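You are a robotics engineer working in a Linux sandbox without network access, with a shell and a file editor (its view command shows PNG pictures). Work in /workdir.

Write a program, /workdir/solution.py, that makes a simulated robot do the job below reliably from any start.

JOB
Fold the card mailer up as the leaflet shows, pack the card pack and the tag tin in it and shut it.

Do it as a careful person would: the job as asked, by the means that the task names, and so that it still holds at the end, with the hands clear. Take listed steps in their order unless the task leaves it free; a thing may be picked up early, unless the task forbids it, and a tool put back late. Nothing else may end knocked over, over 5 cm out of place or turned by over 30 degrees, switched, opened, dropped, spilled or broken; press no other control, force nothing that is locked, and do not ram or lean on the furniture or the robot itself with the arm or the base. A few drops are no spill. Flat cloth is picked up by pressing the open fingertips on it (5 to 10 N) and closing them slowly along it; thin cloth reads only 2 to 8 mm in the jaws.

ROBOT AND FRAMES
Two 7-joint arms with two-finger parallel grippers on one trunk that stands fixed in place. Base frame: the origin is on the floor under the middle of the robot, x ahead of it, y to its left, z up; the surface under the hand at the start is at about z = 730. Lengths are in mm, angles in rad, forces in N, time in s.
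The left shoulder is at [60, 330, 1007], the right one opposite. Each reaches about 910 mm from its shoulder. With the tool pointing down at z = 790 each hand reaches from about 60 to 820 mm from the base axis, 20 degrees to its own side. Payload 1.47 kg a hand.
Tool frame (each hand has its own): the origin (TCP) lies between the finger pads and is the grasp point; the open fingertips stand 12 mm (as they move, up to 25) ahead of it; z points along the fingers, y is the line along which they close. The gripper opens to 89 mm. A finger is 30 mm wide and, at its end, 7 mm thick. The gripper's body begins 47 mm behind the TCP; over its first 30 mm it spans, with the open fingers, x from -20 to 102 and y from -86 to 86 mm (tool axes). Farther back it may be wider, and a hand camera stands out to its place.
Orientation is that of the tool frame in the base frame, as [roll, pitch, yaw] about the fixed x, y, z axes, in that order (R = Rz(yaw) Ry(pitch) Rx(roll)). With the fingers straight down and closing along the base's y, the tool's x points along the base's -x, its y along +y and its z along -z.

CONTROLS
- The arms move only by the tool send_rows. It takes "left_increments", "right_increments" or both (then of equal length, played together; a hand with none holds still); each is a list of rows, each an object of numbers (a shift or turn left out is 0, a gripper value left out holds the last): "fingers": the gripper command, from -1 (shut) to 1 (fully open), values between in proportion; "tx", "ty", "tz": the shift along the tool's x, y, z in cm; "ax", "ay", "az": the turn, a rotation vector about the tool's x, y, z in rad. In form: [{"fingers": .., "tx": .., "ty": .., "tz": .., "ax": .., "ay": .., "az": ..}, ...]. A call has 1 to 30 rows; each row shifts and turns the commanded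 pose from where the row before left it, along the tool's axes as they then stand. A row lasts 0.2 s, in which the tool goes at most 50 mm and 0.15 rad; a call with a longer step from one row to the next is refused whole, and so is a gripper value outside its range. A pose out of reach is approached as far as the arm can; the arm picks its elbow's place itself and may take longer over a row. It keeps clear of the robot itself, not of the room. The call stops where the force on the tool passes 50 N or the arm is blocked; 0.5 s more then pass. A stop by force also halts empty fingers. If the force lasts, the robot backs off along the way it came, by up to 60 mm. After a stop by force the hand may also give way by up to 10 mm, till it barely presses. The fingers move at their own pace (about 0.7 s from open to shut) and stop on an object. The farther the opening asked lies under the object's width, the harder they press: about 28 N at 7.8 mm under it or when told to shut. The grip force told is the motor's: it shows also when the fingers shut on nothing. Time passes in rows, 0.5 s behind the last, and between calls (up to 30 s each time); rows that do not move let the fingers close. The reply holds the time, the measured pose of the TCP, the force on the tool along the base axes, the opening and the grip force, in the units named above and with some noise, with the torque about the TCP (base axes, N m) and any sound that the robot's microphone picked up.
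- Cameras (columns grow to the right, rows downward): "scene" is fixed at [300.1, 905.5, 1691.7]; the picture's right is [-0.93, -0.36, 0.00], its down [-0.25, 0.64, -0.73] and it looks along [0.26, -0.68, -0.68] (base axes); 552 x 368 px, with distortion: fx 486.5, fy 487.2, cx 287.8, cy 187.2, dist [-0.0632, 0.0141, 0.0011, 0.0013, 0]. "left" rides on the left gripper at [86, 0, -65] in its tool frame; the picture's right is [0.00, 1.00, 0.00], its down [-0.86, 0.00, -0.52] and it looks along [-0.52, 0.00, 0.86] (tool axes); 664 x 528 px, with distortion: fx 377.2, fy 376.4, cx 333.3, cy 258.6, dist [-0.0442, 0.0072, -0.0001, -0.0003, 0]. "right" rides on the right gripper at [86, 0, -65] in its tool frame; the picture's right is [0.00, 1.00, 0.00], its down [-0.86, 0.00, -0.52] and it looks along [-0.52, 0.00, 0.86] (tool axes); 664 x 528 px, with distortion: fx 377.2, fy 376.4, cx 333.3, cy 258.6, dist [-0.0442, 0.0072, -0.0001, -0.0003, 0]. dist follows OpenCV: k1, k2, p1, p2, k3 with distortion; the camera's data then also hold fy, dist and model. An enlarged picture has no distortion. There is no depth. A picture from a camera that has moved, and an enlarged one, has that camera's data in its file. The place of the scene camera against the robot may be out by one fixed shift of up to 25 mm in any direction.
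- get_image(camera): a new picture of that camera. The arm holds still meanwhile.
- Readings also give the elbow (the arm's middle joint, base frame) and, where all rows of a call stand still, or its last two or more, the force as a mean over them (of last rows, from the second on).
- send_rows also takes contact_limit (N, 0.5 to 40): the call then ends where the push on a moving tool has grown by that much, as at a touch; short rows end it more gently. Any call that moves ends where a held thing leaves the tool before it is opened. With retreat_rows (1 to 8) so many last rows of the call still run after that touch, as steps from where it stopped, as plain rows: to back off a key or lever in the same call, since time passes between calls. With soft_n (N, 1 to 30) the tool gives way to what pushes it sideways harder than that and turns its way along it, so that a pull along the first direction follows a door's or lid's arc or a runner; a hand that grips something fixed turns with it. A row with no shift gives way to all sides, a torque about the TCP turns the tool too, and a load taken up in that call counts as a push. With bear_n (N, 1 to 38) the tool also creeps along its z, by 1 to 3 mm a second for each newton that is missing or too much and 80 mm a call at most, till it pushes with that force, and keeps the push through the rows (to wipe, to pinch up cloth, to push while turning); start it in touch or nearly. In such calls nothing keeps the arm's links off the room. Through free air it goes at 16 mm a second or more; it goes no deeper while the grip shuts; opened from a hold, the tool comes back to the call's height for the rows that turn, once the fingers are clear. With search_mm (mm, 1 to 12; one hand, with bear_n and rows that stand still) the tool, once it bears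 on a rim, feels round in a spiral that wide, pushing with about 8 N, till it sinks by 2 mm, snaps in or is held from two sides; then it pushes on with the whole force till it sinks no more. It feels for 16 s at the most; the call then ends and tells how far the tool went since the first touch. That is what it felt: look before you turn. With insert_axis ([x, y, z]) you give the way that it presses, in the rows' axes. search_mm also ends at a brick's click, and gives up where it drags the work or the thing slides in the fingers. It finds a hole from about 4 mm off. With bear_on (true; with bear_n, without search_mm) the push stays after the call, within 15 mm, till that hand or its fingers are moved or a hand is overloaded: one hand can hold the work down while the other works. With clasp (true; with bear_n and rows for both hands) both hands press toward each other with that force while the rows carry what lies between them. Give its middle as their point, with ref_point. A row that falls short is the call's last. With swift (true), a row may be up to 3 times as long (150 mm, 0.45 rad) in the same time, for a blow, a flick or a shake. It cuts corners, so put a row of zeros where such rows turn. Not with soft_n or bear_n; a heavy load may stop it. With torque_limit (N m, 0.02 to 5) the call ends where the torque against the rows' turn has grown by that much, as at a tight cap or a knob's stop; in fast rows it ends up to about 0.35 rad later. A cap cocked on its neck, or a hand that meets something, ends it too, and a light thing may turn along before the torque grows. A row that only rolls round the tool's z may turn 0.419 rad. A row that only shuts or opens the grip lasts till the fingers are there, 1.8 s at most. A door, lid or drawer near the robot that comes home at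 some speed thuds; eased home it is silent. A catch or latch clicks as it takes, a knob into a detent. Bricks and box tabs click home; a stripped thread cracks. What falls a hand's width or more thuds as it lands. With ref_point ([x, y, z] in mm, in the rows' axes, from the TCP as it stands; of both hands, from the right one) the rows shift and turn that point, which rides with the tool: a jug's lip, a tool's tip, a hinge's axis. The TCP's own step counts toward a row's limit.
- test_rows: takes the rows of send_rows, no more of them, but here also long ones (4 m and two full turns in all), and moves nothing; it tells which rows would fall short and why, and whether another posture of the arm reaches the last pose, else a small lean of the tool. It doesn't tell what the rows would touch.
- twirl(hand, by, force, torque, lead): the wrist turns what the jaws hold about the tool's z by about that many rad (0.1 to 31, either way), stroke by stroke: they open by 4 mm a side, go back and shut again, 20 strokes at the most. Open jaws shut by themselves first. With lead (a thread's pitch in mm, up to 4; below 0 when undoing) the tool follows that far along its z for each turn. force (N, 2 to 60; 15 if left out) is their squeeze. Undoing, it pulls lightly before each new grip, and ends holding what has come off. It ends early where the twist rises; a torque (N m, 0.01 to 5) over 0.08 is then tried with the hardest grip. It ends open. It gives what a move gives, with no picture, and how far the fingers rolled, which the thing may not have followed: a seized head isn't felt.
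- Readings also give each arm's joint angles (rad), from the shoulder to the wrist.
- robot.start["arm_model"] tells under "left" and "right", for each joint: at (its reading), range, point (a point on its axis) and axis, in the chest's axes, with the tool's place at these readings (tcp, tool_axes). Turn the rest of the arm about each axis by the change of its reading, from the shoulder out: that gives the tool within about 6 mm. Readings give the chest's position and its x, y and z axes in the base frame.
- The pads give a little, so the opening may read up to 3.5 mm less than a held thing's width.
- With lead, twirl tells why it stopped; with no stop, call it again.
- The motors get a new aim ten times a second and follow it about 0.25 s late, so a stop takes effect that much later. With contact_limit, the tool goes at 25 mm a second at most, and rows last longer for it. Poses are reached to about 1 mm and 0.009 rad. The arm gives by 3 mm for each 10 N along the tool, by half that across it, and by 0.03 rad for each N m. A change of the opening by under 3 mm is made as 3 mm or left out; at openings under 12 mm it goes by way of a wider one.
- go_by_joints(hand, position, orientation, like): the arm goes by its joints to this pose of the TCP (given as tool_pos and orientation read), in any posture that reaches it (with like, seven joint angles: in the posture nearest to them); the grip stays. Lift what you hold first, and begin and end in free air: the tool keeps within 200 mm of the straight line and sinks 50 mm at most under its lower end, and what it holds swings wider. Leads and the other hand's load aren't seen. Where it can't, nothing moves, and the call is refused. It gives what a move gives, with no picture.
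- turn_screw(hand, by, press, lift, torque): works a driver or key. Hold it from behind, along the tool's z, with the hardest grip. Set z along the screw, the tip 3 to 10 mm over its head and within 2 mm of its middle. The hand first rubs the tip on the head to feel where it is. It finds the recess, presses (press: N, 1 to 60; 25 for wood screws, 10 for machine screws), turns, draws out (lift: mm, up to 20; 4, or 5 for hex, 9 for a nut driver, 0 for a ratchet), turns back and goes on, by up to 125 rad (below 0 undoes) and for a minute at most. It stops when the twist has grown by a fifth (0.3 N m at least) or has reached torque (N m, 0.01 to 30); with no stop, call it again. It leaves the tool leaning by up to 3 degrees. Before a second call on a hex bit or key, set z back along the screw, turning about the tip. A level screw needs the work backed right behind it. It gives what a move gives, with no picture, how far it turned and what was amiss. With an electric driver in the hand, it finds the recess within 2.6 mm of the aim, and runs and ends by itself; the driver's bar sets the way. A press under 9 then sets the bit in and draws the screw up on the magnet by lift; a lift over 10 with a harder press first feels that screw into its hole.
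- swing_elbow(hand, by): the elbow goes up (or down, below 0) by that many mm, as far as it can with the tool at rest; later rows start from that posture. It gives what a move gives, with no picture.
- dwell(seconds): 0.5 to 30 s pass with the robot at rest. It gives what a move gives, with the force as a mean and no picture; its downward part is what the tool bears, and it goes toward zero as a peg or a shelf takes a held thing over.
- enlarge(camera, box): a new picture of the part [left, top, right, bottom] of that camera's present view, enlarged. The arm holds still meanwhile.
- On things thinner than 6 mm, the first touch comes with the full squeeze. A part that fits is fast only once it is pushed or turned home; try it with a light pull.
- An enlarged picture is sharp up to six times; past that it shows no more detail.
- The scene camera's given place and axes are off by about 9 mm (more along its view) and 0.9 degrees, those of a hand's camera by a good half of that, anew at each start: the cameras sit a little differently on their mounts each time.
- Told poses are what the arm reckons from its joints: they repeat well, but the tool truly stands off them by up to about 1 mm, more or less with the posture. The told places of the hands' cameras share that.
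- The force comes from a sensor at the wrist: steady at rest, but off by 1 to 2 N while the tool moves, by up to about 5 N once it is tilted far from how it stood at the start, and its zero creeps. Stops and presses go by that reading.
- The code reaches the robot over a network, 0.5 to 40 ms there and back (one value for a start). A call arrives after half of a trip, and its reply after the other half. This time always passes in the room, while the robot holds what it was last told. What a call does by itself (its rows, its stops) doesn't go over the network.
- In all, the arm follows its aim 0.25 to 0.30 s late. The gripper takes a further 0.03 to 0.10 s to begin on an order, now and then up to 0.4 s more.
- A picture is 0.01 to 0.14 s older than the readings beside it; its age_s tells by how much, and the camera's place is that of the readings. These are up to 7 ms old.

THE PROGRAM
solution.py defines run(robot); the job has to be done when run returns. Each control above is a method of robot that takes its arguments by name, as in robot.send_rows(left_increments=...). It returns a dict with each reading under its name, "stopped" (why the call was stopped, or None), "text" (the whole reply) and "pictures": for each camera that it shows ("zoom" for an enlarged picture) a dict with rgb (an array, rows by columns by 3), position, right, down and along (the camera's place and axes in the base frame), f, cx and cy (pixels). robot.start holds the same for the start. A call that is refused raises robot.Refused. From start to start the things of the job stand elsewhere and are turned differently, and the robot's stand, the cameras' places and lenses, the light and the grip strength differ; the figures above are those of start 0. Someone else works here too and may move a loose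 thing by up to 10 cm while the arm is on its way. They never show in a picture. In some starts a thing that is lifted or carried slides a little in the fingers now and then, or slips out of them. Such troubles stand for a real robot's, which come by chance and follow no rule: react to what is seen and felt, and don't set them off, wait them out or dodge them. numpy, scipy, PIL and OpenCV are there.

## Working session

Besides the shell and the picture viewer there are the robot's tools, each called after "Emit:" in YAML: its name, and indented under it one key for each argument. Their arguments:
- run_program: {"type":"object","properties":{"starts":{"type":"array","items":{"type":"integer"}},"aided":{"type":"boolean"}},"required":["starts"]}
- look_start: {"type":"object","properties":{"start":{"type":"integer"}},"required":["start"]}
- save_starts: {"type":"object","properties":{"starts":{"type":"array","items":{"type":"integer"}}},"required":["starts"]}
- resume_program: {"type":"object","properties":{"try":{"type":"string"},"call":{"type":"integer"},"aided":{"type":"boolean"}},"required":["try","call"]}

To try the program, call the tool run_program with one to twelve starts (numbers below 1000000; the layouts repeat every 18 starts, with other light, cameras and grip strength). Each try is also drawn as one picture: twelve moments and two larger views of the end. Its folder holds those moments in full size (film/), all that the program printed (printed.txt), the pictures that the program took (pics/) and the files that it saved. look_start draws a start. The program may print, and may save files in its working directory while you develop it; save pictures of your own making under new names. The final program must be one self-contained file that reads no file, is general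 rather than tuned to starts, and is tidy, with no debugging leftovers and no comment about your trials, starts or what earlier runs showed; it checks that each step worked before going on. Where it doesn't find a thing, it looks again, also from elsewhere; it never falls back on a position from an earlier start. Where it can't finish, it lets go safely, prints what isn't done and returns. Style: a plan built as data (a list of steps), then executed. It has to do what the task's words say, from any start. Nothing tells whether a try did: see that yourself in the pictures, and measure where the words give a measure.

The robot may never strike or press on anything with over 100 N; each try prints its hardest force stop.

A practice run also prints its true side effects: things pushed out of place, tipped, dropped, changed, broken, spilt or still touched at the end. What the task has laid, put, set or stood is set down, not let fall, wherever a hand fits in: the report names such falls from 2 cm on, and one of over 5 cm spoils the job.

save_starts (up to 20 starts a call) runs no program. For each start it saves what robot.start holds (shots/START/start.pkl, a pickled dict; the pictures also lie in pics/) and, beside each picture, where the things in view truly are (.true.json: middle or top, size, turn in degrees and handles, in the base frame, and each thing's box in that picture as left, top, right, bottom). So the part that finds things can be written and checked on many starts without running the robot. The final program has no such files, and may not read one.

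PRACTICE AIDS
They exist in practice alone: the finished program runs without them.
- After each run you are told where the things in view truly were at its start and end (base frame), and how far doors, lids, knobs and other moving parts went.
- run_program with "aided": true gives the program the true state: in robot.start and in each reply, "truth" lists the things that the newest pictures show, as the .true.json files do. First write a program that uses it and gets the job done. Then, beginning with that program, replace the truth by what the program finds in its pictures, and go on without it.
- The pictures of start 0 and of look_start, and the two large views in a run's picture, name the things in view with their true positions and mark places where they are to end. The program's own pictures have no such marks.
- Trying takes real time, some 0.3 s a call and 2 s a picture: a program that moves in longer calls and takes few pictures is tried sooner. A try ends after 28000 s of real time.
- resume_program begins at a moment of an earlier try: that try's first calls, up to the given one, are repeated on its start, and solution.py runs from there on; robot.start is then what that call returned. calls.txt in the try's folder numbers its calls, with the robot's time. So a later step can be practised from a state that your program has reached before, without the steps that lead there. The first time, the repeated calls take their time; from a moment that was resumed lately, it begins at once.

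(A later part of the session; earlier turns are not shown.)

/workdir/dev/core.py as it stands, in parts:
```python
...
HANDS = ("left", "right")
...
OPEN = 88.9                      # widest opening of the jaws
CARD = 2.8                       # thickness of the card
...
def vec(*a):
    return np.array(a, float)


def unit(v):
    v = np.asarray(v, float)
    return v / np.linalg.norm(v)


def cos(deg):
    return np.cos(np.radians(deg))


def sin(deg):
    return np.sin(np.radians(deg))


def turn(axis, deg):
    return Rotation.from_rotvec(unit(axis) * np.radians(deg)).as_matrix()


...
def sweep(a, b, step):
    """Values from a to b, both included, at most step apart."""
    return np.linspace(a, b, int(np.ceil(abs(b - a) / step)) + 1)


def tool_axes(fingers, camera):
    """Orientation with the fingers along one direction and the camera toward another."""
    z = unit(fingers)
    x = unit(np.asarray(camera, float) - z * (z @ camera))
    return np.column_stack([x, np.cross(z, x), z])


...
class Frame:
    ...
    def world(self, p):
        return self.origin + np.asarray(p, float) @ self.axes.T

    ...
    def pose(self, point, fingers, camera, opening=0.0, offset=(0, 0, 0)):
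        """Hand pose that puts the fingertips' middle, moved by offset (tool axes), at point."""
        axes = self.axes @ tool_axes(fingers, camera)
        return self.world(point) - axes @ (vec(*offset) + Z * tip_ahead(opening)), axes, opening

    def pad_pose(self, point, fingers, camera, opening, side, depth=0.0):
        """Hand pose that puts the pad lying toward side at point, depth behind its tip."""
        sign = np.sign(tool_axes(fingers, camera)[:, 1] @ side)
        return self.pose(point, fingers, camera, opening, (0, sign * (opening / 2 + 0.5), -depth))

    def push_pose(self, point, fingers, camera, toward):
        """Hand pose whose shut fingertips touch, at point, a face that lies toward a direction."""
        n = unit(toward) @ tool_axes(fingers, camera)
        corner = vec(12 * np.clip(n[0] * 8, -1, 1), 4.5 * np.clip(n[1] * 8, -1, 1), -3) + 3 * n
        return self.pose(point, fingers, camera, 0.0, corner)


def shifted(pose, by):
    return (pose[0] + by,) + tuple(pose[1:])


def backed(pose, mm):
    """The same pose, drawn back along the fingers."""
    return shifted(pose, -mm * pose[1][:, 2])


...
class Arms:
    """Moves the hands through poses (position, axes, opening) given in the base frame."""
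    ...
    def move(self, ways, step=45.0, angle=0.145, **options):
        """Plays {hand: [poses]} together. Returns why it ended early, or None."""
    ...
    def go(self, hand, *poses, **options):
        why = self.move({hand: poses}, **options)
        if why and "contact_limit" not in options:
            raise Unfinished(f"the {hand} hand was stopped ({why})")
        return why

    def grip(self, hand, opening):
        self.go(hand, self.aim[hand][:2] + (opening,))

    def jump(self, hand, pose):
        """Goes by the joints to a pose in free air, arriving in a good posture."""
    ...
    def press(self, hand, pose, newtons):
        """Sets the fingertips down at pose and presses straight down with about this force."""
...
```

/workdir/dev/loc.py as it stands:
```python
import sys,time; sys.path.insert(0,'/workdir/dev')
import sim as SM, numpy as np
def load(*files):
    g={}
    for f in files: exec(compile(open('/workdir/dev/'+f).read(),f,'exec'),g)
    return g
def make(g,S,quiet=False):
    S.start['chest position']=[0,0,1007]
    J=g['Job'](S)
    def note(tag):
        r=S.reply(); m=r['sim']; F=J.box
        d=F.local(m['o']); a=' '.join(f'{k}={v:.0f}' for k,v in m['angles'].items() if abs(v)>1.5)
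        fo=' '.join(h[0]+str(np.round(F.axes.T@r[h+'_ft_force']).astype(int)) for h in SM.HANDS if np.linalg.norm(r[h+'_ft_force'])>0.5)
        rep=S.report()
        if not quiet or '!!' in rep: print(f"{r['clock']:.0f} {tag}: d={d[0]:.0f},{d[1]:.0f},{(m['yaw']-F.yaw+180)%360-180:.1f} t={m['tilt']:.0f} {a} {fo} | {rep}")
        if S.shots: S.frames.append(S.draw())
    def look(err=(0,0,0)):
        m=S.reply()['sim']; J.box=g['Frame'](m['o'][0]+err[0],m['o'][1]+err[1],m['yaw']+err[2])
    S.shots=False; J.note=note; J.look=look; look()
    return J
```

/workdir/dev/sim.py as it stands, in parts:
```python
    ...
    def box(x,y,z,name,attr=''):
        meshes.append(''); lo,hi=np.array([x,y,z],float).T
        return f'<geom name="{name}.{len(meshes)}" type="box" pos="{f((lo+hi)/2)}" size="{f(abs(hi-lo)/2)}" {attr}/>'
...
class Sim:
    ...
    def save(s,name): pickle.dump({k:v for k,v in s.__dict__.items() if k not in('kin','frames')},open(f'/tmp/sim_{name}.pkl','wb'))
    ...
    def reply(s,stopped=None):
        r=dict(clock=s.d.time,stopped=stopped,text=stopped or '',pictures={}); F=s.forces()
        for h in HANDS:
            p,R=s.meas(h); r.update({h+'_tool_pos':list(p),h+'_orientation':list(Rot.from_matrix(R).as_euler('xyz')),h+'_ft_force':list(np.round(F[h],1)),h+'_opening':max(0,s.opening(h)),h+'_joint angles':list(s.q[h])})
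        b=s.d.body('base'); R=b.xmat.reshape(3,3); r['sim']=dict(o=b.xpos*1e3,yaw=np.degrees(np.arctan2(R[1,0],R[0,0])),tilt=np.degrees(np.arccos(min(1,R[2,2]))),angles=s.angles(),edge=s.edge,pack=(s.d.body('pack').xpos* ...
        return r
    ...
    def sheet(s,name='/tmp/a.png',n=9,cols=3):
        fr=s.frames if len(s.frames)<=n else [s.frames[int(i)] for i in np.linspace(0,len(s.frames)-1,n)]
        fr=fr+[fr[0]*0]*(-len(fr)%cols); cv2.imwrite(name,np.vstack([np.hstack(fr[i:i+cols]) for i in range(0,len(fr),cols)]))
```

```bash
cd /workdir; cat > dev/steps1.py <<'E'


HALF_X, HALF_Y, WALL = 103.2, 61.5, 63.0
SIDE = {"right": 1, "left": -1}


def panel(out, deg):
    """Direction and inner normal of a panel that lay along out and is folded up by deg."""
    return out * cos(deg) + Z * sin(deg), Z * cos(deg) - out * sin(deg)


class Job:
    def __init__(self, robot):
        self.arms = Arms(robot)

    def by(self, pose, x=0.0, y=0.0, z=0.0):
        return shifted(pose, self.box.axes @ vec(x, y, z))

    def fingertip(self, x, y, lean=0.0):
        """The left hand's shut fingers on the flat card, leaning toward the robot by lean."""
        return self.box.push_pose((x, y, CARD), Y * sin(lean) - Z * cos(lean), X, -Z)

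    def on_wing(self, deg):
        """The right hand's lower pad under the tip of the right wing, the lid raised by deg."""
        along, normal = panel(Y, deg)
        dip, pitch = np.interp(deg, (10, 70), (38, 8)), np.interp(deg, (15, 80), (0, 25))
        fingers = (-X * cos(pitch) - along * sin(pitch)) * cos(dip) - normal * sin(dip)
        opening = np.interp(deg, (10, 50), (OPEN, 26))
        point = vec(146, HALF_Y, 0) + 137 * along
        return self.box.pad_pose(point, fingers, X * sin(pitch) - along * cos(pitch), opening, -normal, 26)

    def lift_back(self):
        arms, by = self.arms, self.by
        tip, hold, under = self.fingertip(-30, -114), self.fingertip(0, -40, 35), self.on_wing(10)
        arms.jump("left", by(tip, z=60))
        arms.jump("right", by(under, x=45, z=70))
        arms.move({"left": [by(tip, z=8)], "right": [by(under, x=45)]})
        arms.go("left", by(tip, z=-7), step=4); self.note('seesaw')
        arms.go("right", under, step=20); self.note('under')
        arms.go("left", by(tip, z=4), step=4)
        arms.go("left", by(tip, z=25), by(hold, z=25)); self.note('released')
        arms.press("left", hold, 32); self.note('held')
        arms.go("right", *[self.on_wing(a) for a in sweep(10, 132, 8)]); self.note('A1')
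        arms.go("right", *[self.on_wing(a) for a in sweep(132, 60, 8)], by(self.on_wing(60), x=70)); self.note('A1 rel')

    def on_front(self, deg):
        """The right hand's outer pad behind the front wall, which is raised by deg."""
        along, normal = panel(-Y, deg)
        tilt = np.interp(deg, (0, 20, 50, 100, 160), (27, 42, 44, 22, 15))
        fingers = Y * sin(tilt) - Z * cos(tilt)
        face = vec(35, -HALF_Y, CARD / 2) - normal * CARD / 2
        tip = face + WALL * along + 17 * fingers if deg + tilt < 90 else face + 46 * along
        return self.box.pad_pose(tip, fingers, -X, 26, -Y - Z)

    def lift_front(self):
        arms, by = self.arms, self.by
        hold, start = self.fingertip(0, 10), self.on_front(0)
        arms.move({"left": [by(arms.aim["left"], z=25), by(hold, z=15)], "right": [arms.aim["right"], by(arms.aim["right"], 0, -80, 40)]})
        arms.press("left", hold, 32); self.note('held')
        arms.jump("right", by(start, 30, -20, 90)); self.note('jump')
        arms.go("right", by(start, 0, -20, 35), by(start, 0, -8, 0)); self.note('beside')
        arms.go("right", *[self.on_front(a) for a in sweep(0, 95, 5)]); self.note('B1')
        last = self.on_front(35)
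        arms.go("right", *[self.on_front(a) for a in sweep(95, 35, 10)], by(last, 0, -20, 15), by(last, 0, -25, 80)); self.note('B1 rel')
E
cat > /tmp/t.py <<'E'
from loc import *
g=load('core.py','steps1.py')
for e in (240,410,310):
  S=SM.Sim(o=(e+85,0),edge=e); J=make(g,S,quiet=e!=310); S.shots=e==310; S.view=(50,25,0.8,(40,30,70)); print('edge',e)
  try:
    J.lift_back(); J.lift_front(); S.save(f'B1_{e}')
  except Exception as x: print(repr(x))
S.sheet(n=12,cols=4)
E
dev/r /tmp/t.py
```

```text
edge 240
9 seesaw: d=-0,-1,0.0 t=8 front=-4 l[0 0 3] | L_plate>front:3 !! l.J7=7 l.J4=4 r.J7=4
12 released: d=-0,-1,-0.0 t=4   | L_plate>front:3 R_pad>rwing:0 !! l.J4=4
15 held: d=-0,-0,0.1 t=0 back=6 lid=3 rwing=5 l[ 0  0 25] r[ 0  0 -1] | R_pad>rwing:1 L_plate>base:17 L_pad>base:9 !! l.J4=6
20 A1: d=-1,-0,0.4 t=0 back=123 lid=10 rwing=13 l[-1  0 25] r[2 2 1] | L_plate>base:16 L_pad>base:9 R_pad>rwing:3 !! r.J4=1
22 A1 rel: d=-1,-0,0.4 t=0 back=59 rwing=7 l[-1  0 25] | L_plate>base:16 L_pad>base:9 R_pad>rwing:2 !! r.J4=1
27 held: d=-1,-0,0.4 t=0 back=59 rwing=7 l[ 0  0 28] | L_plate>base:28 L_pad>base:9 !! l.J4=6 r.J4=5
28 jump: d=-1,-0,0.4 t=0 back=59 rwing=7 l[-2  0 28] | L_plate>base:53 L_camera>R_camera:14 !! r.J4=2
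29 beside: d=-1,-0,0.4 t=0 back=58 rwing=7 l[-2  0 28] r[ 0 -4 12] | L_plate>base:29 R_pad>front:12 !! r.J4=3
34 B1: d=-1,0,0.5 t=0 front=87 back=58 rwing=6 l[-1  4 33] r[  1 -17   6] | L_plate>base:43 R_pad>front:18 L_body>R_knuckle:14 L_pad>base:2 !! r.J4=4 arms=20
36 B1 rel: d=-1,0,0.5 t=0 front=44 back=58 rwing=6 l[-1  1 28] | L_plate>base:43 R_pad>front:5 L_body>R_knuckle:14 !! r.J4=4 arms=20
edge 410
9 seesaw: d=-0,-1,0.0 t=8 front=-4 l[0 0 3] | L_plate>front:3 !! l.J7=7 l.J4=8 r.J7=4
10 under: d=-0,-1,0.0 t=8 front=-4 l[0 0 3] | L_plate>front:3 !! r.J7=7
12 released: d=-0,-1,-0.0 t=4   | L_plate>front:3 R_pad>rwing:0 !! l.J4=8
20 A1: d=-1,-0,0.4 t=0 back=123 lid=10 rwing=13 l[-1  0 25] r[2 2 1] | L_plate>base:16 L_pad>base:9 R_pad>rwing:3 !! r.J7=7 r.J4=6
22 A1 rel: d=-1,-0,0.4 t=0 back=59 rwing=7 l[-1  0 25] | L_plate>base:16 L_pad>base:9 R_pad>rwing:2 !! r.J4=6
29 jump: d=-1,-0,0.4 t=0 back=59 rwing=7 l[ 0  0 28] | L_plate>base:28 !! r.J4=5
30 beside: d=-1,0,0.4 t=0 back=58 rwing=7 l[ 0  0 28] r[ 0 -4 12] | L_plate>base:28 R_pad>front:12 !! r.J4=5
34 B1: d=-1,0,0.5 t=0 front=87 back=58 rwing=6 l[ 0  4 29] r[  0 -16   5] | L_plate>base:45 R_pad>front:16 L_body>R_knuckle:15 !! r.J4=6 arms=20
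36 B1 rel: d=-1,0,0.5 t=0 front=44 back=58 rwing=6 l[ 0  1 28] | L_plate>base:40 R_pad>front:5 L_body>R_knuckle:13 !! r.J4=5 arms=20
edge 310
9 seesaw: d=-0,-1,0.0 t=8 front=-4 l[0 0 3] | L_plate>front:3 !! l.J7=7 l.J4=6 r.J7=4
10 under: d=-0,-1,0.0 t=8 front=-4 l[0 0 3] | L_plate>front:3
12 released: d=-0,-1,-0.0 t=4   | L_plate>front:3 R_pad>rwing:0 !! l.J4=5
15 held: d=-0,-0,0.1 t=0 back=6 lid=3 rwing=5 l[ 0  0 25] r[ 0  0 -1] | R_pad>rwing:1 L_plate>base:17 L_pad>base:9 !! l.J4=7
20 A1: d=-1,-0,0.4 t=0 back=123 lid=10 rwing=13 l[-1  0 25] r[2 2 1] | L_plate>base:16 L_pad>base:9 R_pad>rwing:3 !! r.J4=3
22 A1 rel: d=-1,-0,0.4 t=0 back=59 rwing=7 l[-1  0 25] | L_plate>base:16 L_pad>base:9 R_pad>rwing:2 !! r.J4=3
27 held: d=-1,-0,0.4 t=0 back=59 rwing=7 l[ 0  0 28] | L_plate>base:28 L_pad>base:9 !! l.J4=7 r.J4=7
29 jump: d=-1,-0,0.4 t=0 back=59 rwing=7 l[ 0  0 28] | L_plate>base:28 !! r.J4=3
30 beside: d=-1,0,0.4 t=0 back=58 rwing=7 l[ 0  0 28] r[ 0 -4 12] | L_plate>base:28 R_pad>front:12 !! r.J4=4
34 B1: d=-1,0,0.5 t=0 front=87 back=58 rwing=6 l[ 0  4 29] r[  0 -16   5] | L_plate>base:45 R_pad>front:16 L_body>R_knuckle:15 !! r.J4=5 arms=20
36 B1 rel: d=-1,0,0.5 t=0 front=44 back=58 rwing=6 l[ 0  1 28] | L_plate>base:40 R_pad>front:6 L_body>R_knuckle:13 !! r.J4=4 arms=20
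```

```bash
cd /workdir; python3 - <<'E'
s=open('dev/core.py').read()
a=s.index('    def push_pose'); b=s.index('def shifted')
s=s[:a]+'''    def push_pose(self, point, fingers, camera, toward, centred=False):
        """Hand pose whose shut fingertips touch, at point, a face that lies toward a direction.

        With centred it is their middle, not the touching corner, that stands over the point."""
        n = unit(toward) @ tool_axes(fingers, camera)
        corner = vec(12 * np.clip(n[0] * 8, -1, 1), 4.5 * np.clip(n[1] * 8, -1, 1), -3) + 3 * n
        return self.pose(point, fingers, camera, 0.0, n * (corner @ n) if centred else corner)


'''+s[b:]
open('dev/core.py','w').write(s)
s=open('dev/steps1.py').read()
s=s.replace('(0, 20, 50, 100, 160), (27, 42, 44, 22, 15))','(0, 20, 50, 75, 110, 160), (27, 42, 44, 40, 22, 15))')
s=s.replace('-X, 26, -Y - Z)','-X, np.interp(deg, (0, 25), (60, 26)), -Y - Z)')
s=s.replace('self.fingertip(0, 10)','self.fingertip(-10, 16, -6)').replace('sweep(0, 95, 5)','sweep(0, 75, 5)').replace('last = self.on_front(35)','last = self.on_front(28)').replace('sweep(95, 35, 10)','sweep(75, 28, 10)')
s=s.replace('by(start, 30, -20, 90)','by(start, 50, -25, 60)')
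open('dev/steps1.py','w').write(s)
E
cat > dev/steps2.py <<'E'

    def hold_side(self, hand):
        """Pins the blank by the flat inner wall on this hand's side."""
        s = SIDE[hand]
        hold = self.box.pose((s * 203, 0, CARD), -s * X * sin(40) - Z * cos(40), -s * X, 80, (-12, 0, -0.7))
        self.arms.jump(hand, self.by(hold, z=90))
        self.arms.press(hand, hold, 30)

    def on_back(self, deg):
        """The right hand's shut fingers behind the back wall, which is raised by deg."""
        along, normal = panel(Y, deg)
        off = np.interp(deg, (55, 90, 120, 160), (24, 38, 48, 72))
        pitch = np.interp(deg, (55, 90, 120), (36, 52, 70))
        fingers = (-X * cos(pitch) - along * sin(pitch)) * cos(off) + normal * sin(off)
        point = vec(78, HALF_Y, CARD / 2) + 50 * along - normal * CARD / 2
        return self.box.push_pose(point, fingers, along * cos(pitch) - X * sin(pitch), normal)

    def crease_back(self):
        arms, by = self.arms, self.by
        start = self.on_back(52)
        arms.jump("right", by(start, 110, 15, 70)); self.note('jump')
        arms.go("right", by(start, 80, 8, 10), start); self.note('behind')
        arms.go("right", *[self.on_back(a) for a in sweep(52, 130, 8)]); self.note('130')
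        arms.go("right", *[self.on_back(a) for a in sweep(130, 166, 4)]); self.note('A2')
        last = self.on_back(75)
        arms.go("right", *[self.on_back(a) for a in sweep(166, 75, 8)], by(last, 110, 15, 40)); self.note('A2 rel')

    def crease_front(self):
        arms, by = self.arms, self.by
        start = self.on_front(28)
        arms.go("right", by(arms.aim["right"], 20, -150, 30))
        arms.jump("right", by(start, 40, -30, 80)); self.note('jump')
        arms.go("right", by(start, 0, -24, 20), by(start, 0, -14, 0), *[self.on_front(a) for a in sweep(28, 130, 8)]); self.note('130')
        arms.go("right", *[self.on_front(a) for a in sweep(130, 166, 4)]); self.note('B2')
        last = self.on_front(72)
        arms.go("right", *[self.on_front(a) for a in sweep(166, 72, 8)], by(last, 0, -20, 60)); self.note('B2 rel')

    def on_ear(self, s, t, deg, further=0.0):
        """Shut fingers behind an ear (side s, of the front or back wall t) that is folded in by deg."""
        along = s * X * cos(deg) - t * Y * sin(deg)
        normal = -s * X * sin(deg) - t * Y * cos(deg)
        out = np.interp(deg, (60, 150), (22, 8)) if t > 0 else np.interp(deg, (60, 150), (10, 0))
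        ahead = np.interp(deg, (-40, 60, 110, 160), (-8, 0, 18, 37) if t > 0 else (20, 10, 0, -8))
        fingers = vec(-s * np.tan(np.radians(out)), np.tan(np.radians(ahead)), -1)
        point = vec(100 * s, HALF_Y * t, 17) + 38 * along + normal * (further - CARD / 2)
        return self.box.push_pose(point, fingers, s * X, normal, centred=True)

    def fold_ears(self, hand):
        arms, by, s = self.arms, self.by, SIDE[hand]
        for t in (1, -1):
            start = self.on_ear(s, t, -55)
            if t > 0:
                arms.go(hand, by(arms.aim[hand], s * 170, 0, 40))
                arms.jump(hand, by(start, s * 110, -40, 80)); self.note('jump')
                arms.go(hand, by(start, s * 60, 35, 40), by(start, s * 10, 25, 5)); self.note('behind')
            else:
                arms.go(hand, by(start, s * 15, -15, 65), by(start, 0, -8, 0)); self.note('behind')
            arms.go(hand, *[self.on_ear(s, t, a) for a in sweep(-55, 172, 14)], self.on_ear(s, t, 172, 5)); self.note('ear')
            last = self.on_ear(s, t, 70)
            arms.go(hand, *[self.on_ear(s, t, a) for a in sweep(172, 70, 17)], by(last, s * 35, -t * 5, 65)); self.note('ear rel')

    def front_pinch(self, hand, opening):
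        s = SIDE[hand]
        return self.box.pose((s * 48, -HALF_Y, 36), -s * X * sin(32) - Z * cos(32), -s * X, opening)

    def on_side(self, s, deg):
        """Shut fingers under a side wall that is raised, still unrolled, by deg."""
        along, normal = panel(s * X, deg)
        fingers, camera = self.roller(s, np.interp(deg, (40, 90), (48, 34)), np.interp(deg, (15, 70), (0, 25)))
        face = vec(s * HALF_X, -12, CARD / 2) - normal * CARD / 2
        inward = -s * X * cos(48) + Z * sin(48)
        back = np.sign(tool_axes(fingers, camera)[:, 1] @ inward)
        by_edge = self.box.pose(face + 130 * along, fingers, camera, 0, (0, back * 12.5, -24))
        by_tip = self.box.pose(face + 110 * along, fingers, camera, 0, (0, back * 9, -3))
        k = np.interp(deg, (35, 60), (0, 1))
        return (by_edge[0] * (1 - k) + by_tip[0] * k,) + by_tip[1:]

    @staticmethod
    def roller(s, out, ahead):
        down = -s * X * sin(out) - Z * cos(out)
        return down * cos(ahead) + Y * sin(ahead), Y * cos(ahead) - down * sin(ahead)

    def on_inner(self, s, deg):
        """One finger on an inner wall rolled over by deg, the other ready outside the outer wall."""
        along, normal = Z * cos(deg) - s * X * sin(deg), -s * X * cos(deg) - Z * sin(deg)
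        top = min(deg, 90)
        hinge = vec(s * HALF_X, -12, CARD / 2 + WALL) + 6.4 * (Z * cos(top) - s * X * sin(top))
        fingers, camera = self.roller(s, np.interp(deg, (0, 50, 85), (34, 16, 0)), 25)
        axes = tool_axes(fingers, camera)
        point = hinge + 42 * along - normal * CARD / 2
        opening = np.interp(deg, (20, 70), (0, 52)) if deg < 90 else HALF_X + 1 - s * point[0]
        inward = np.sign(axes[:, 1] @ (-s * X))
        thick = np.interp(deg, (0, 60, 90), (9, 6, 0.5))
        low = np.interp(deg, (0, 60, 135, 170), (0, -12, -12, 0))
        return self.box.pose(point, fingers, camera, opening, (low, inward * (opening / 2 + thick), -1))

    def fold_side(self, hand):
        arms, by, s = self.arms, self.by, SIDE[hand]
        other = HANDS[hand == "left"]
        over, under = self.front_pinch(other, 36), self.on_side(s, 14)
        arms.go(other, by(arms.aim[other], z=40))
        arms.jump(other, backed(by(over, z=30), 50))
        arms.go(hand, by(arms.aim[hand], s * 70, 0, 30))
        arms.jump(hand, by(under, s * 45, 0, 70)); self.note('jumps')
        arms.move({other: [backed(over, 45), over], hand: [by(under, s * 45, 0, 30), by(under, s * 45)]})
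        arms.grip(other, 0); self.note('pinched')
        held = arms.aim[other]
        pivot = self.box.world((-s * (HALF_X if self.done else 234), 0, 0))
        tilt = turn(self.box.axes @ Y, -s * (9 if self.done else 6.5))
        arms.go(other, (pivot + tilt @ (held[0] - pivot), tilt @ held[1], 0), step=10, angle=0.04); self.note('tilted')
        arms.go(hand, under, step=20); self.note('under')
        arms.go(other, held, by(held, z=-3), step=10, angle=0.04); self.note('down')
        arms.go(hand, *[self.on_side(s, a) for a in sweep(14, 90, 8)]); self.note('up')
        arms.go(hand, *[self.on_inner(s, a) for a in sweep(0, 90, 10)]); self.note('half')
        arms.go(hand, *[self.on_inner(s, a) for a in sweep(90, 160, 10)]); self.note('160')
        arms.go(hand, *[self.on_inner(s, a) for a in sweep(160, 180, 4)]); self.note('180')
        arms.grip(hand, 0); self.note('squeezed')
        arms.grip(hand, 30)
        arms.go(hand, backed(arms.aim[hand], 80)); self.note('out')
        arms.go(other, held)
        arms.grip(other, 30)
        arms.go(other, backed(arms.aim[other], 60)); self.note('free')
        self.done = True
E
cat dev/steps1.py dev/steps2.py > dev/steps.py
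cat > /tmp/t.py <<'E'
from loc import *
g=load('core.py','steps.py')
S=SM.Sim(o=(430,0),edge=345); J=make(g,S,quiet=True); J.lift_back(); J.lift_front(); S.save('B1')
J=make(g,S); J.arms.reply=S.reply(); J.arms.aim={h:S.cmd[h]+(S.w[h],) for h in SM.HANDS}; S.shots=True; S.view=(60,25,0.8,(40,30,70))
try:
    J.arms.go('left',J.by(J.arms.aim['left'],z=40)); J.look(); J.hold_side('left'); J.note('held')
    J.arms.go('right',J.by(J.arms.aim['right'],220,60,40))
    J.crease_back(); J.crease_front(); S.save('B2'); J.fold_ears('right'); S.save('E1')
except Exception as x: print(repr(x)); J.note('x')
S.sheet(n=12,cols=4)
E
dev/r /tmp/t.py
```

```text
8 seesaw: d=-0,-1,0.0 t=8 front=-4 l[0 0 3] | L_plate>front:3 !! l.J7=7 l.J4=6 r.J7=4
12 released: d=-0,-1,-0.0 t=4   | L_plate>front:3 R_pad>rwing:0 !! l.J4=6
15 held: d=-0,-0,0.1 t=0 back=6 lid=3 rwing=5 l[ 0  0 25] r[ 0  0 -1] | R_pad>rwing:1 L_plate>base:17 L_pad>base:9 !! l.J4=7
20 A1: d=-1,-0,0.4 t=0 back=123 lid=10 rwing=13 l[-1  0 25] r[2 2 1] | L_plate>base:16 L_pad>base:9 R_pad>rwing:3 !! r.J4=4
22 A1 rel: d=-1,-0,0.4 t=0 back=59 rwing=7 l[-1  0 25] | L_plate>base:16 L_pad>base:9 R_pad>rwing:2 !! r.J4=4
26 held: d=-1,-0,0.4 t=0 back=59 rwing=7 l[ 0  1 28] | L_plate>base:28 L_pad>base:9 !! l.J4=7
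29 jump: d=-1,-0,0.4 t=0 back=59 rwing=7 l[ 0  1 28] | L_plate>base:28 !! r.J4=3
30 beside: d=-1,-0,0.4 t=0 back=59 rwing=7 l[ 0  1 28] | L_plate>base:28 !! r.J4=4
33 B1: d=-1,0,0.4 t=0 front=71 back=58 rwing=6 l[ 0  1 28] r[ 0 -6 -1] | L_plate>base:28 R_pad>front:6 !! r.J4=5
35 B1 rel: d=-1,0,0.4 t=0 front=36 back=58 rwing=6 l[ 0  1 28] | L_plate>base:28 R_pad>front:6 !! r.J4=4
41 held: d=-0,-0,-0.0 t=0 front=36 back=58 rwing=6 l[ 0  0 27] | L_plate>base:28 L_pad>linner:27 !! l.J4=6 l.J7=5
45 jump: d=-0,-0,-0.0 t=0 front=35 back=58 rwing=6 l[ 0  0 27] | L_pad>linner:27 !! r.jump=-62 r.J4=-31 r.platform=-68
47 behind: d=-0,-0,-0.0 t=0 front=35 back=58 rwing=6 l[ 0  0 27] | L_pad>linner:27 !! r.J2=7 r.table=22
49 130: d=-0,-4,-1.0 t=0 front=35 back=121 rwing=7 l[ 0 -1 27] r[1 3 3] | L_pad>linner:27 R_knuckle>rwing:1 R_bar>back:3 R_plate>back:5 !! r.J2=8 r.table=22
52 A2: d=-0,-4,-1.0 t=0 front=35 back=152 rbear=-13 rwing=7 lbear=-13 l[ 0 -1 27] r[ 1  5 22] | R_plate>back:13 L_pad>linner:27 R_pad>back:9 !! r.J4=8
55 A2 rel: d=-0,-4,-1.1 t=0 front=35 back=80 rwing=7 l[ 0  0 27] | R_pad>back:9 R_plate>back:12 L_pad>linner:27 R_bar>back:1 !! r.J4=8
59 jump: d=-0,-4,-1.1 t=0 front=35 back=80 rwing=6 l[ 0  0 27] | L_pad>linner:27 !! r.J4=3
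63 130: d=-1,8,1.9 t=0 front=117 back=80 rwing=6 l[-1  3 27] r[ 4 -5  4] | L_pad>linner:27 R_pad>front:7 !! r.J4=4
65 B2: d=-1,8,1.9 t=0 front=149 back=80 rfear=-9 rwing=6 lfear=-9 l[-1  2 27] r[ 2 -4 22] | R_pad>front:19 L_pad>linner:27 R_plate>front:2 !! r.J4=7
68 B2 rel: d=-1,8,2.1 t=0 front=79 back=79 rwing=6 l[ 0  1 27] | R_plate>front:2 R_pad>front:19 L_pad>linner:27 !! r.J4=5
74 jump: d=-1,8,2.1 t=0 front=79 back=79 rwing=6 l[ 0  1 27] | L_pad>linner:27 !! r.jump=-62 r.J4=-31 r.table=8 r.platform=-90
75 behind: d=-1,8,2.1 t=0 front=79 back=80 rwing=7 l[ 0  0 27] | L_pad>linner:27 R_body>rwing:0
79 ear: d=-15,-31,-8.9 t=0 front=78 back=138 rwing=20 lbear=-3 l[-12  -1  26] r[1 2 5] | R_body>rwing:18 L_pad>linner:28 R_knuckle>rwing:10 R_bar>rbear:6 R_blackbox>rwing:9 R_plate>rbear:15 L_camera>lwing:3 R_link>rbear:4 R_knuckle>lid:8 R_knuckle>back:6 !! r.J4=6 r.lid=11
82 ear rel: d=-14,-35,-10.2 t=0 front=78 back=80 rbear=16 rwing=21 l[-5 -1 26] | R_knuckle>back:5 L_pad>linner:29 R_knuckle>lid:8 R_knuckle>rwing:5 R_body>rwing:1 R_blackbox>rwing:1 !! r.J4=6 r.lid=14
83 behind: d=-14,-35,-10.1 t=0 front=74 back=80 rbear=16 rwing=21 louter=-2 l[-4 -1 26] r[ 3 -3 10] | L_pad>linner:28 R_bar>rfear:1 R_link>rfear:11 !! r.J4=1
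87 ear: d=-13,-35,-10.1 t=0 front=79 back=71 rbear=16 rwing=18 l[-2  0 26] | R_link>rfear:16 L_pad>linner:29 R_bar>rfear:1 R_knuckle>rwing:2 !! r.J4=2
90 ear rel: d=-13,-35,-10.1 t=0 front=79 back=71 rbear=16 rwing=18 l[-1  0 27] | L_pad>linner:27 R_knuckle>rwing:1 !! r.J4=4
```

```bash
cd /workdir; ls; ls dev; ls runs; cat dev/core.py
```

```text
dev
pics
runs
shots
solution.py
start0
arm.py
core.py
e1.py
e10.py
e11.py
e2.py
e3.py
e4.py
e5.py
e6.py
e7.py
e8.py
e9.py
lib0.py
lib1.py
loc.py
model.py
r
sim.py
steps.py
steps1.py
steps2.py
vis.py
002_start1
003_start3
004_start3
005_start3
006_start3
007_start3
008_start3
009_start3
010_start3
011_start3
012_start3
013_start3
014_start3
015_start3
016_start3
017_start6
import numpy as np
import cv2
from scipy.spatial.transform import Rotation

HANDS = ("left", "right")
TABLE_Z = 730.0
OPEN = 88.9                      # widest opening of the jaws
CARD = 2.8                       # thickness of the card
X, Y, Z = np.eye(3)


class Unfinished(Exception):
    """The job cannot go on; the text says what is not done."""


def vec(*a):
    return np.array(a, float)


def unit(v):
    v = np.asarray(v, float)
    return v / np.linalg.norm(v)


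def cos(deg):
    return np.cos(np.radians(deg))


def sin(deg):
    return np.sin(np.radians(deg))


def turn(axis, deg):
    return Rotation.from_rotvec(unit(axis) * np.radians(deg)).as_matrix()


def wrap(deg):
    return (deg + 180.0) % 360.0 - 180.0


def sweep(a, b, step):
    """Values from a to b, both included, at most step apart."""
    return np.linspace(a, b, int(np.ceil(abs(b - a) / step)) + 1)


def tool_axes(fingers, camera):
    """Orientation with the fingers along one direction and the camera toward another."""
    z = unit(fingers)
    x = unit(np.asarray(camera, float) - z * (z @ camera))
    return np.column_stack([x, np.cross(z, x), z])


def tip_ahead(opening):
    """How far the fingertips stand ahead of the TCP at this opening."""
    return np.sqrt(55.0 ** 2 - (opening / 2 - 9.0) ** 2) - 29.9


class Frame:
    """A place on the table. For the mailer: x to its right, y toward its lid."""

    def __init__(self, x, y, yaw):
        self.origin, self.yaw, self.axes = vec(x, y, TABLE_Z), yaw, turn(Z, yaw)

    def world(self, p):
        return self.origin + np.asarray(p, float) @ self.axes.T

    def local(self, p):
        return (np.asarray(p, float) - self.origin) @ self.axes

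    def pose(self, point, fingers, camera, opening=0.0, offset=(0, 0, 0)):
        """Hand pose that puts the fingertips' middle, moved by offset (tool axes), at point."""
        axes = self.axes @ tool_axes(fingers, camera)
        return self.world(point) - axes @ (vec(*offset) + Z * tip_ahead(opening)), axes, opening

    def pad_pose(self, point, fingers, camera, opening, side, depth=0.0):
        """Hand pose that puts the pad lying toward side at point, depth behind its tip."""
        sign = np.sign(tool_axes(fingers, camera)[:, 1] @ side)
        return self.pose(point, fingers, camera, opening, (0, sign * (opening / 2 + 0.5), -depth))

    def push_pose(self, point, fingers, camera, toward, centred=False):
        """Hand pose whose shut fingertips touch, at point, a face that lies toward a direction.

        With centred it is their middle, not the touching corner, that stands over the point."""
        n = unit(toward) @ tool_axes(fingers, camera)
        corner = vec(12 * np.clip(n[0] * 8, -1, 1), 4.5 * np.clip(n[1] * 8, -1, 1), -3) + 3 * n
        return self.pose(point, fingers, camera, 0.0, n * (corner @ n) if centred else corner)


def shifted(pose, by):
    return (pose[0] + by,) + tuple(pose[1:])


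def backed(pose, mm):
    """The same pose, drawn back along the fingers."""
    return shifted(pose, -mm * pose[1][:, 2])


class Kinematics:
    """One arm's joint model, to choose a posture that stays far from its limits."""

    def __init__(self, model, chest):
        self.at, self.range = np.array(model["at"]), np.array(model["range"])
        self.points = np.array(model["point"]) + chest
        self.axes = np.array([unit(a) for a in model["axis"]])
        self.tcp = np.array(model["tcp"]) + chest
        self.tool = Rotation.from_matrix(np.array(model["tool_axes"]).T).as_matrix()

    def forward(self, q):
        rot, shift, points, axes = np.eye(3), np.zeros(3), [], []
        turns = Rotation.from_rotvec(self.axes * (q - self.at)[:, None]).as_matrix()
        for point, axis, joint in zip(self.points, self.axes, turns):
            points.append(rot @ point + shift)
            axes.append(rot @ axis)
            shift, rot = shift + rot @ (point - joint @ point), rot @ joint
        return rot @ self.tcp + shift, rot @ self.tool, np.array(points), np.array(axes)

    def solve(self, position, axes, q):
        for _ in range(60):
            p, rot, points, joint_axes = self.forward(q)
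            miss = np.r_[(position - p) / 300, Rotation.from_matrix(axes @ rot.T).as_rotvec()]
            if np.linalg.norm(miss) < 5e-4:
                return (q + np.pi) % (2 * np.pi) - np.pi
            jac = np.vstack([np.cross(joint_axes, p - points).T / 300, joint_axes.T])
            step = jac.T @ np.linalg.solve(jac @ jac.T + 1e-3 * np.eye(6), miss)
            q = q + step * min(1.0, 0.3 / np.abs(step).max())
        return None

    def posture(self, position, axes):
        """Joint angles for a pose with the elbow up, or None."""
        def cost(q):
            room = np.minimum(q - self.range[:, 0], self.range[:, 1] - q).min()
            return q[2] ** 2 + 0.3 * q[4] ** 2 + 20 * max(0.0, 0.35 - room)
        seeds = [vec(a, 0, 0, 1.8, 0, 1.3, b) for a in (-0.3, 0.3, 0.9) for b in (-2, 0, 2)]
        found = [q for q in (self.solve(position, axes, q) for q in seeds) if q is not None]
        return min(found, key=cost, default=None)


class Arms:
    """Moves the hands through poses (position, axes, opening) given in the base frame."""

    def __init__(self, robot):
        self.robot, self.reply = robot, robot.start
        chest = np.array(robot.start["chest position"])
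        self.model = {h: Kinematics(robot.start["arm_model"][h], chest) for h in HANDS}
        self.aim = {h: self.measured(h) for h in HANDS}

    def call(self, control, **arguments):
        reply = getattr(self.robot, control)(**arguments)
        if "left_tool_pos" in reply:
            self.reply = reply
        return reply

    def measured(self, hand):
        axes = Rotation.from_euler("xyz", self.reply[hand + "_orientation"]).as_matrix()
        return np.array(self.reply[hand + "_tool_pos"], float), axes, self.opening(hand)

    def opening(self, hand):
        return self.reply[hand + "_opening"]

    def force(self, hand):
        return np.array(self.reply[hand + "_ft_force"], float)

    def resync(self, hand):
        self.aim[hand] = self.measured(hand)[:2] + (self.aim[hand][2],)

    def _split(self, ways, step, angle):
        """Cuts the hands' ways into an equal number of short steps."""
        now, steps = {h: self.aim[h] for h in ways}, {h: [] for h in ways}
        for k in range(max(len(way) for way in ways.values())):
            to = {h: way[min(k, len(way) - 1)] for h, way in ways.items()}
            spin = {h: Rotation.from_matrix(now[h][1].T @ to[h][1]).as_rotvec() for h in ways}
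            count = max(max(np.linalg.norm(to[h][0] - now[h][0]) / step, np.linalg.norm(spin[h]) / angle,
                            abs(to[h][2] - now[h][2]) / 22 * (np.linalg.norm(to[h][0] - now[h][0]) > 0), 1) for h in ways)
            count = int(np.ceil(count - 1e-6))
            for h in ways:
                for t in np.arange(1, count + 1) / count:
                    steps[h].append((now[h][0] + t * (to[h][0] - now[h][0]),
                                     now[h][1] @ Rotation.from_rotvec(t * spin[h]).as_matrix(),
                                     now[h][2] + t * (to[h][2] - now[h][2])))
            now = to
        return steps

    def _rows(self, hand, steps):
        rows, last = [], self.aim[hand]
        for pose in steps:
            shift = last[1].T @ (pose[0] - last[0]) / 10
            spin = Rotation.from_matrix(last[1].T @ pose[1]).as_rotvec()
            values = [*shift, *spin, np.clip(2 * pose[2] / OPEN - 1, -1, 1)]
            rows.append(dict(zip(("tx", "ty", "tz", "ax", "ay", "az", "fingers"), map(float, values))))
            last = pose
        self.aim[hand] = last
        return rows

    def move(self, ways, step=45.0, angle=0.145, **options):
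        """Plays {hand: [poses]} together. Returns why it ended early, or None."""
        steps = self._split(ways, step, angle)
        while any(steps.values()):
            rows = {h + "_increments": self._rows(h, steps[h][:30]) for h in ways}
            reply = self.call("send_rows", **rows, **options)
            why = reply["stopped"]
            short = [h for h in ways if h + " hand out of reach" in reply["text"]]
            for hand in (ways if why else short):
                self.resync(hand)
            if why and "held thing left" in why:
                done = int(why.split("row ")[1].split()[0])
                steps = self._split({h: steps[h][done - 1:] for h in ways}, 45.0, 0.145)
            elif why or short:
                return why or "out of reach"
            else:
                steps = {h: steps[h][30:] for h in ways}
        return None

    def go(self, hand, *poses, **options):
        why = self.move({hand: poses}, **options)
        if why and "contact_limit" not in options:
            raise Unfinished(f"the {hand} hand was stopped ({why})")
        return why

    def grip(self, hand, opening):
        self.go(hand, self.aim[hand][:2] + (opening,))

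    def jump(self, hand, pose):
        """Goes by the joints to a pose in free air, arriving in a good posture."""
        joints = self.model[hand].posture(pose[0], pose[1])
        if joints is None:
            raise Unfinished(f"the {hand} hand cannot reach {np.round(pose[0])}")
        angles = Rotation.from_matrix(pose[1]).as_euler("xyz")
        reply = self.call("go_by_joints", hand=hand, position=pose[0].tolist(),
                          orientation=angles.tolist(), like=joints.tolist())
        self.resync(hand)
        if reply["stopped"]:
            raise Unfinished(f"the {hand} hand was stopped ({reply['stopped']})")

    def press(self, hand, pose, newtons):
        """Sets the fingertips down at pose and presses straight down with about this force."""
        self.go(hand, shifted(pose, 12 * Z))
        free = self.force(hand)[2]
        self.go(hand, shifted(pose, -0.2 * newtons * Z), step=6)
        missing = newtons - (self.force(hand)[2] - free)
        if abs(missing) > 0.15 * newtons:
            self.go(hand, shifted(self.aim[hand], -Z * np.clip(missing / 3.3, -6, 6)), step=4)
```

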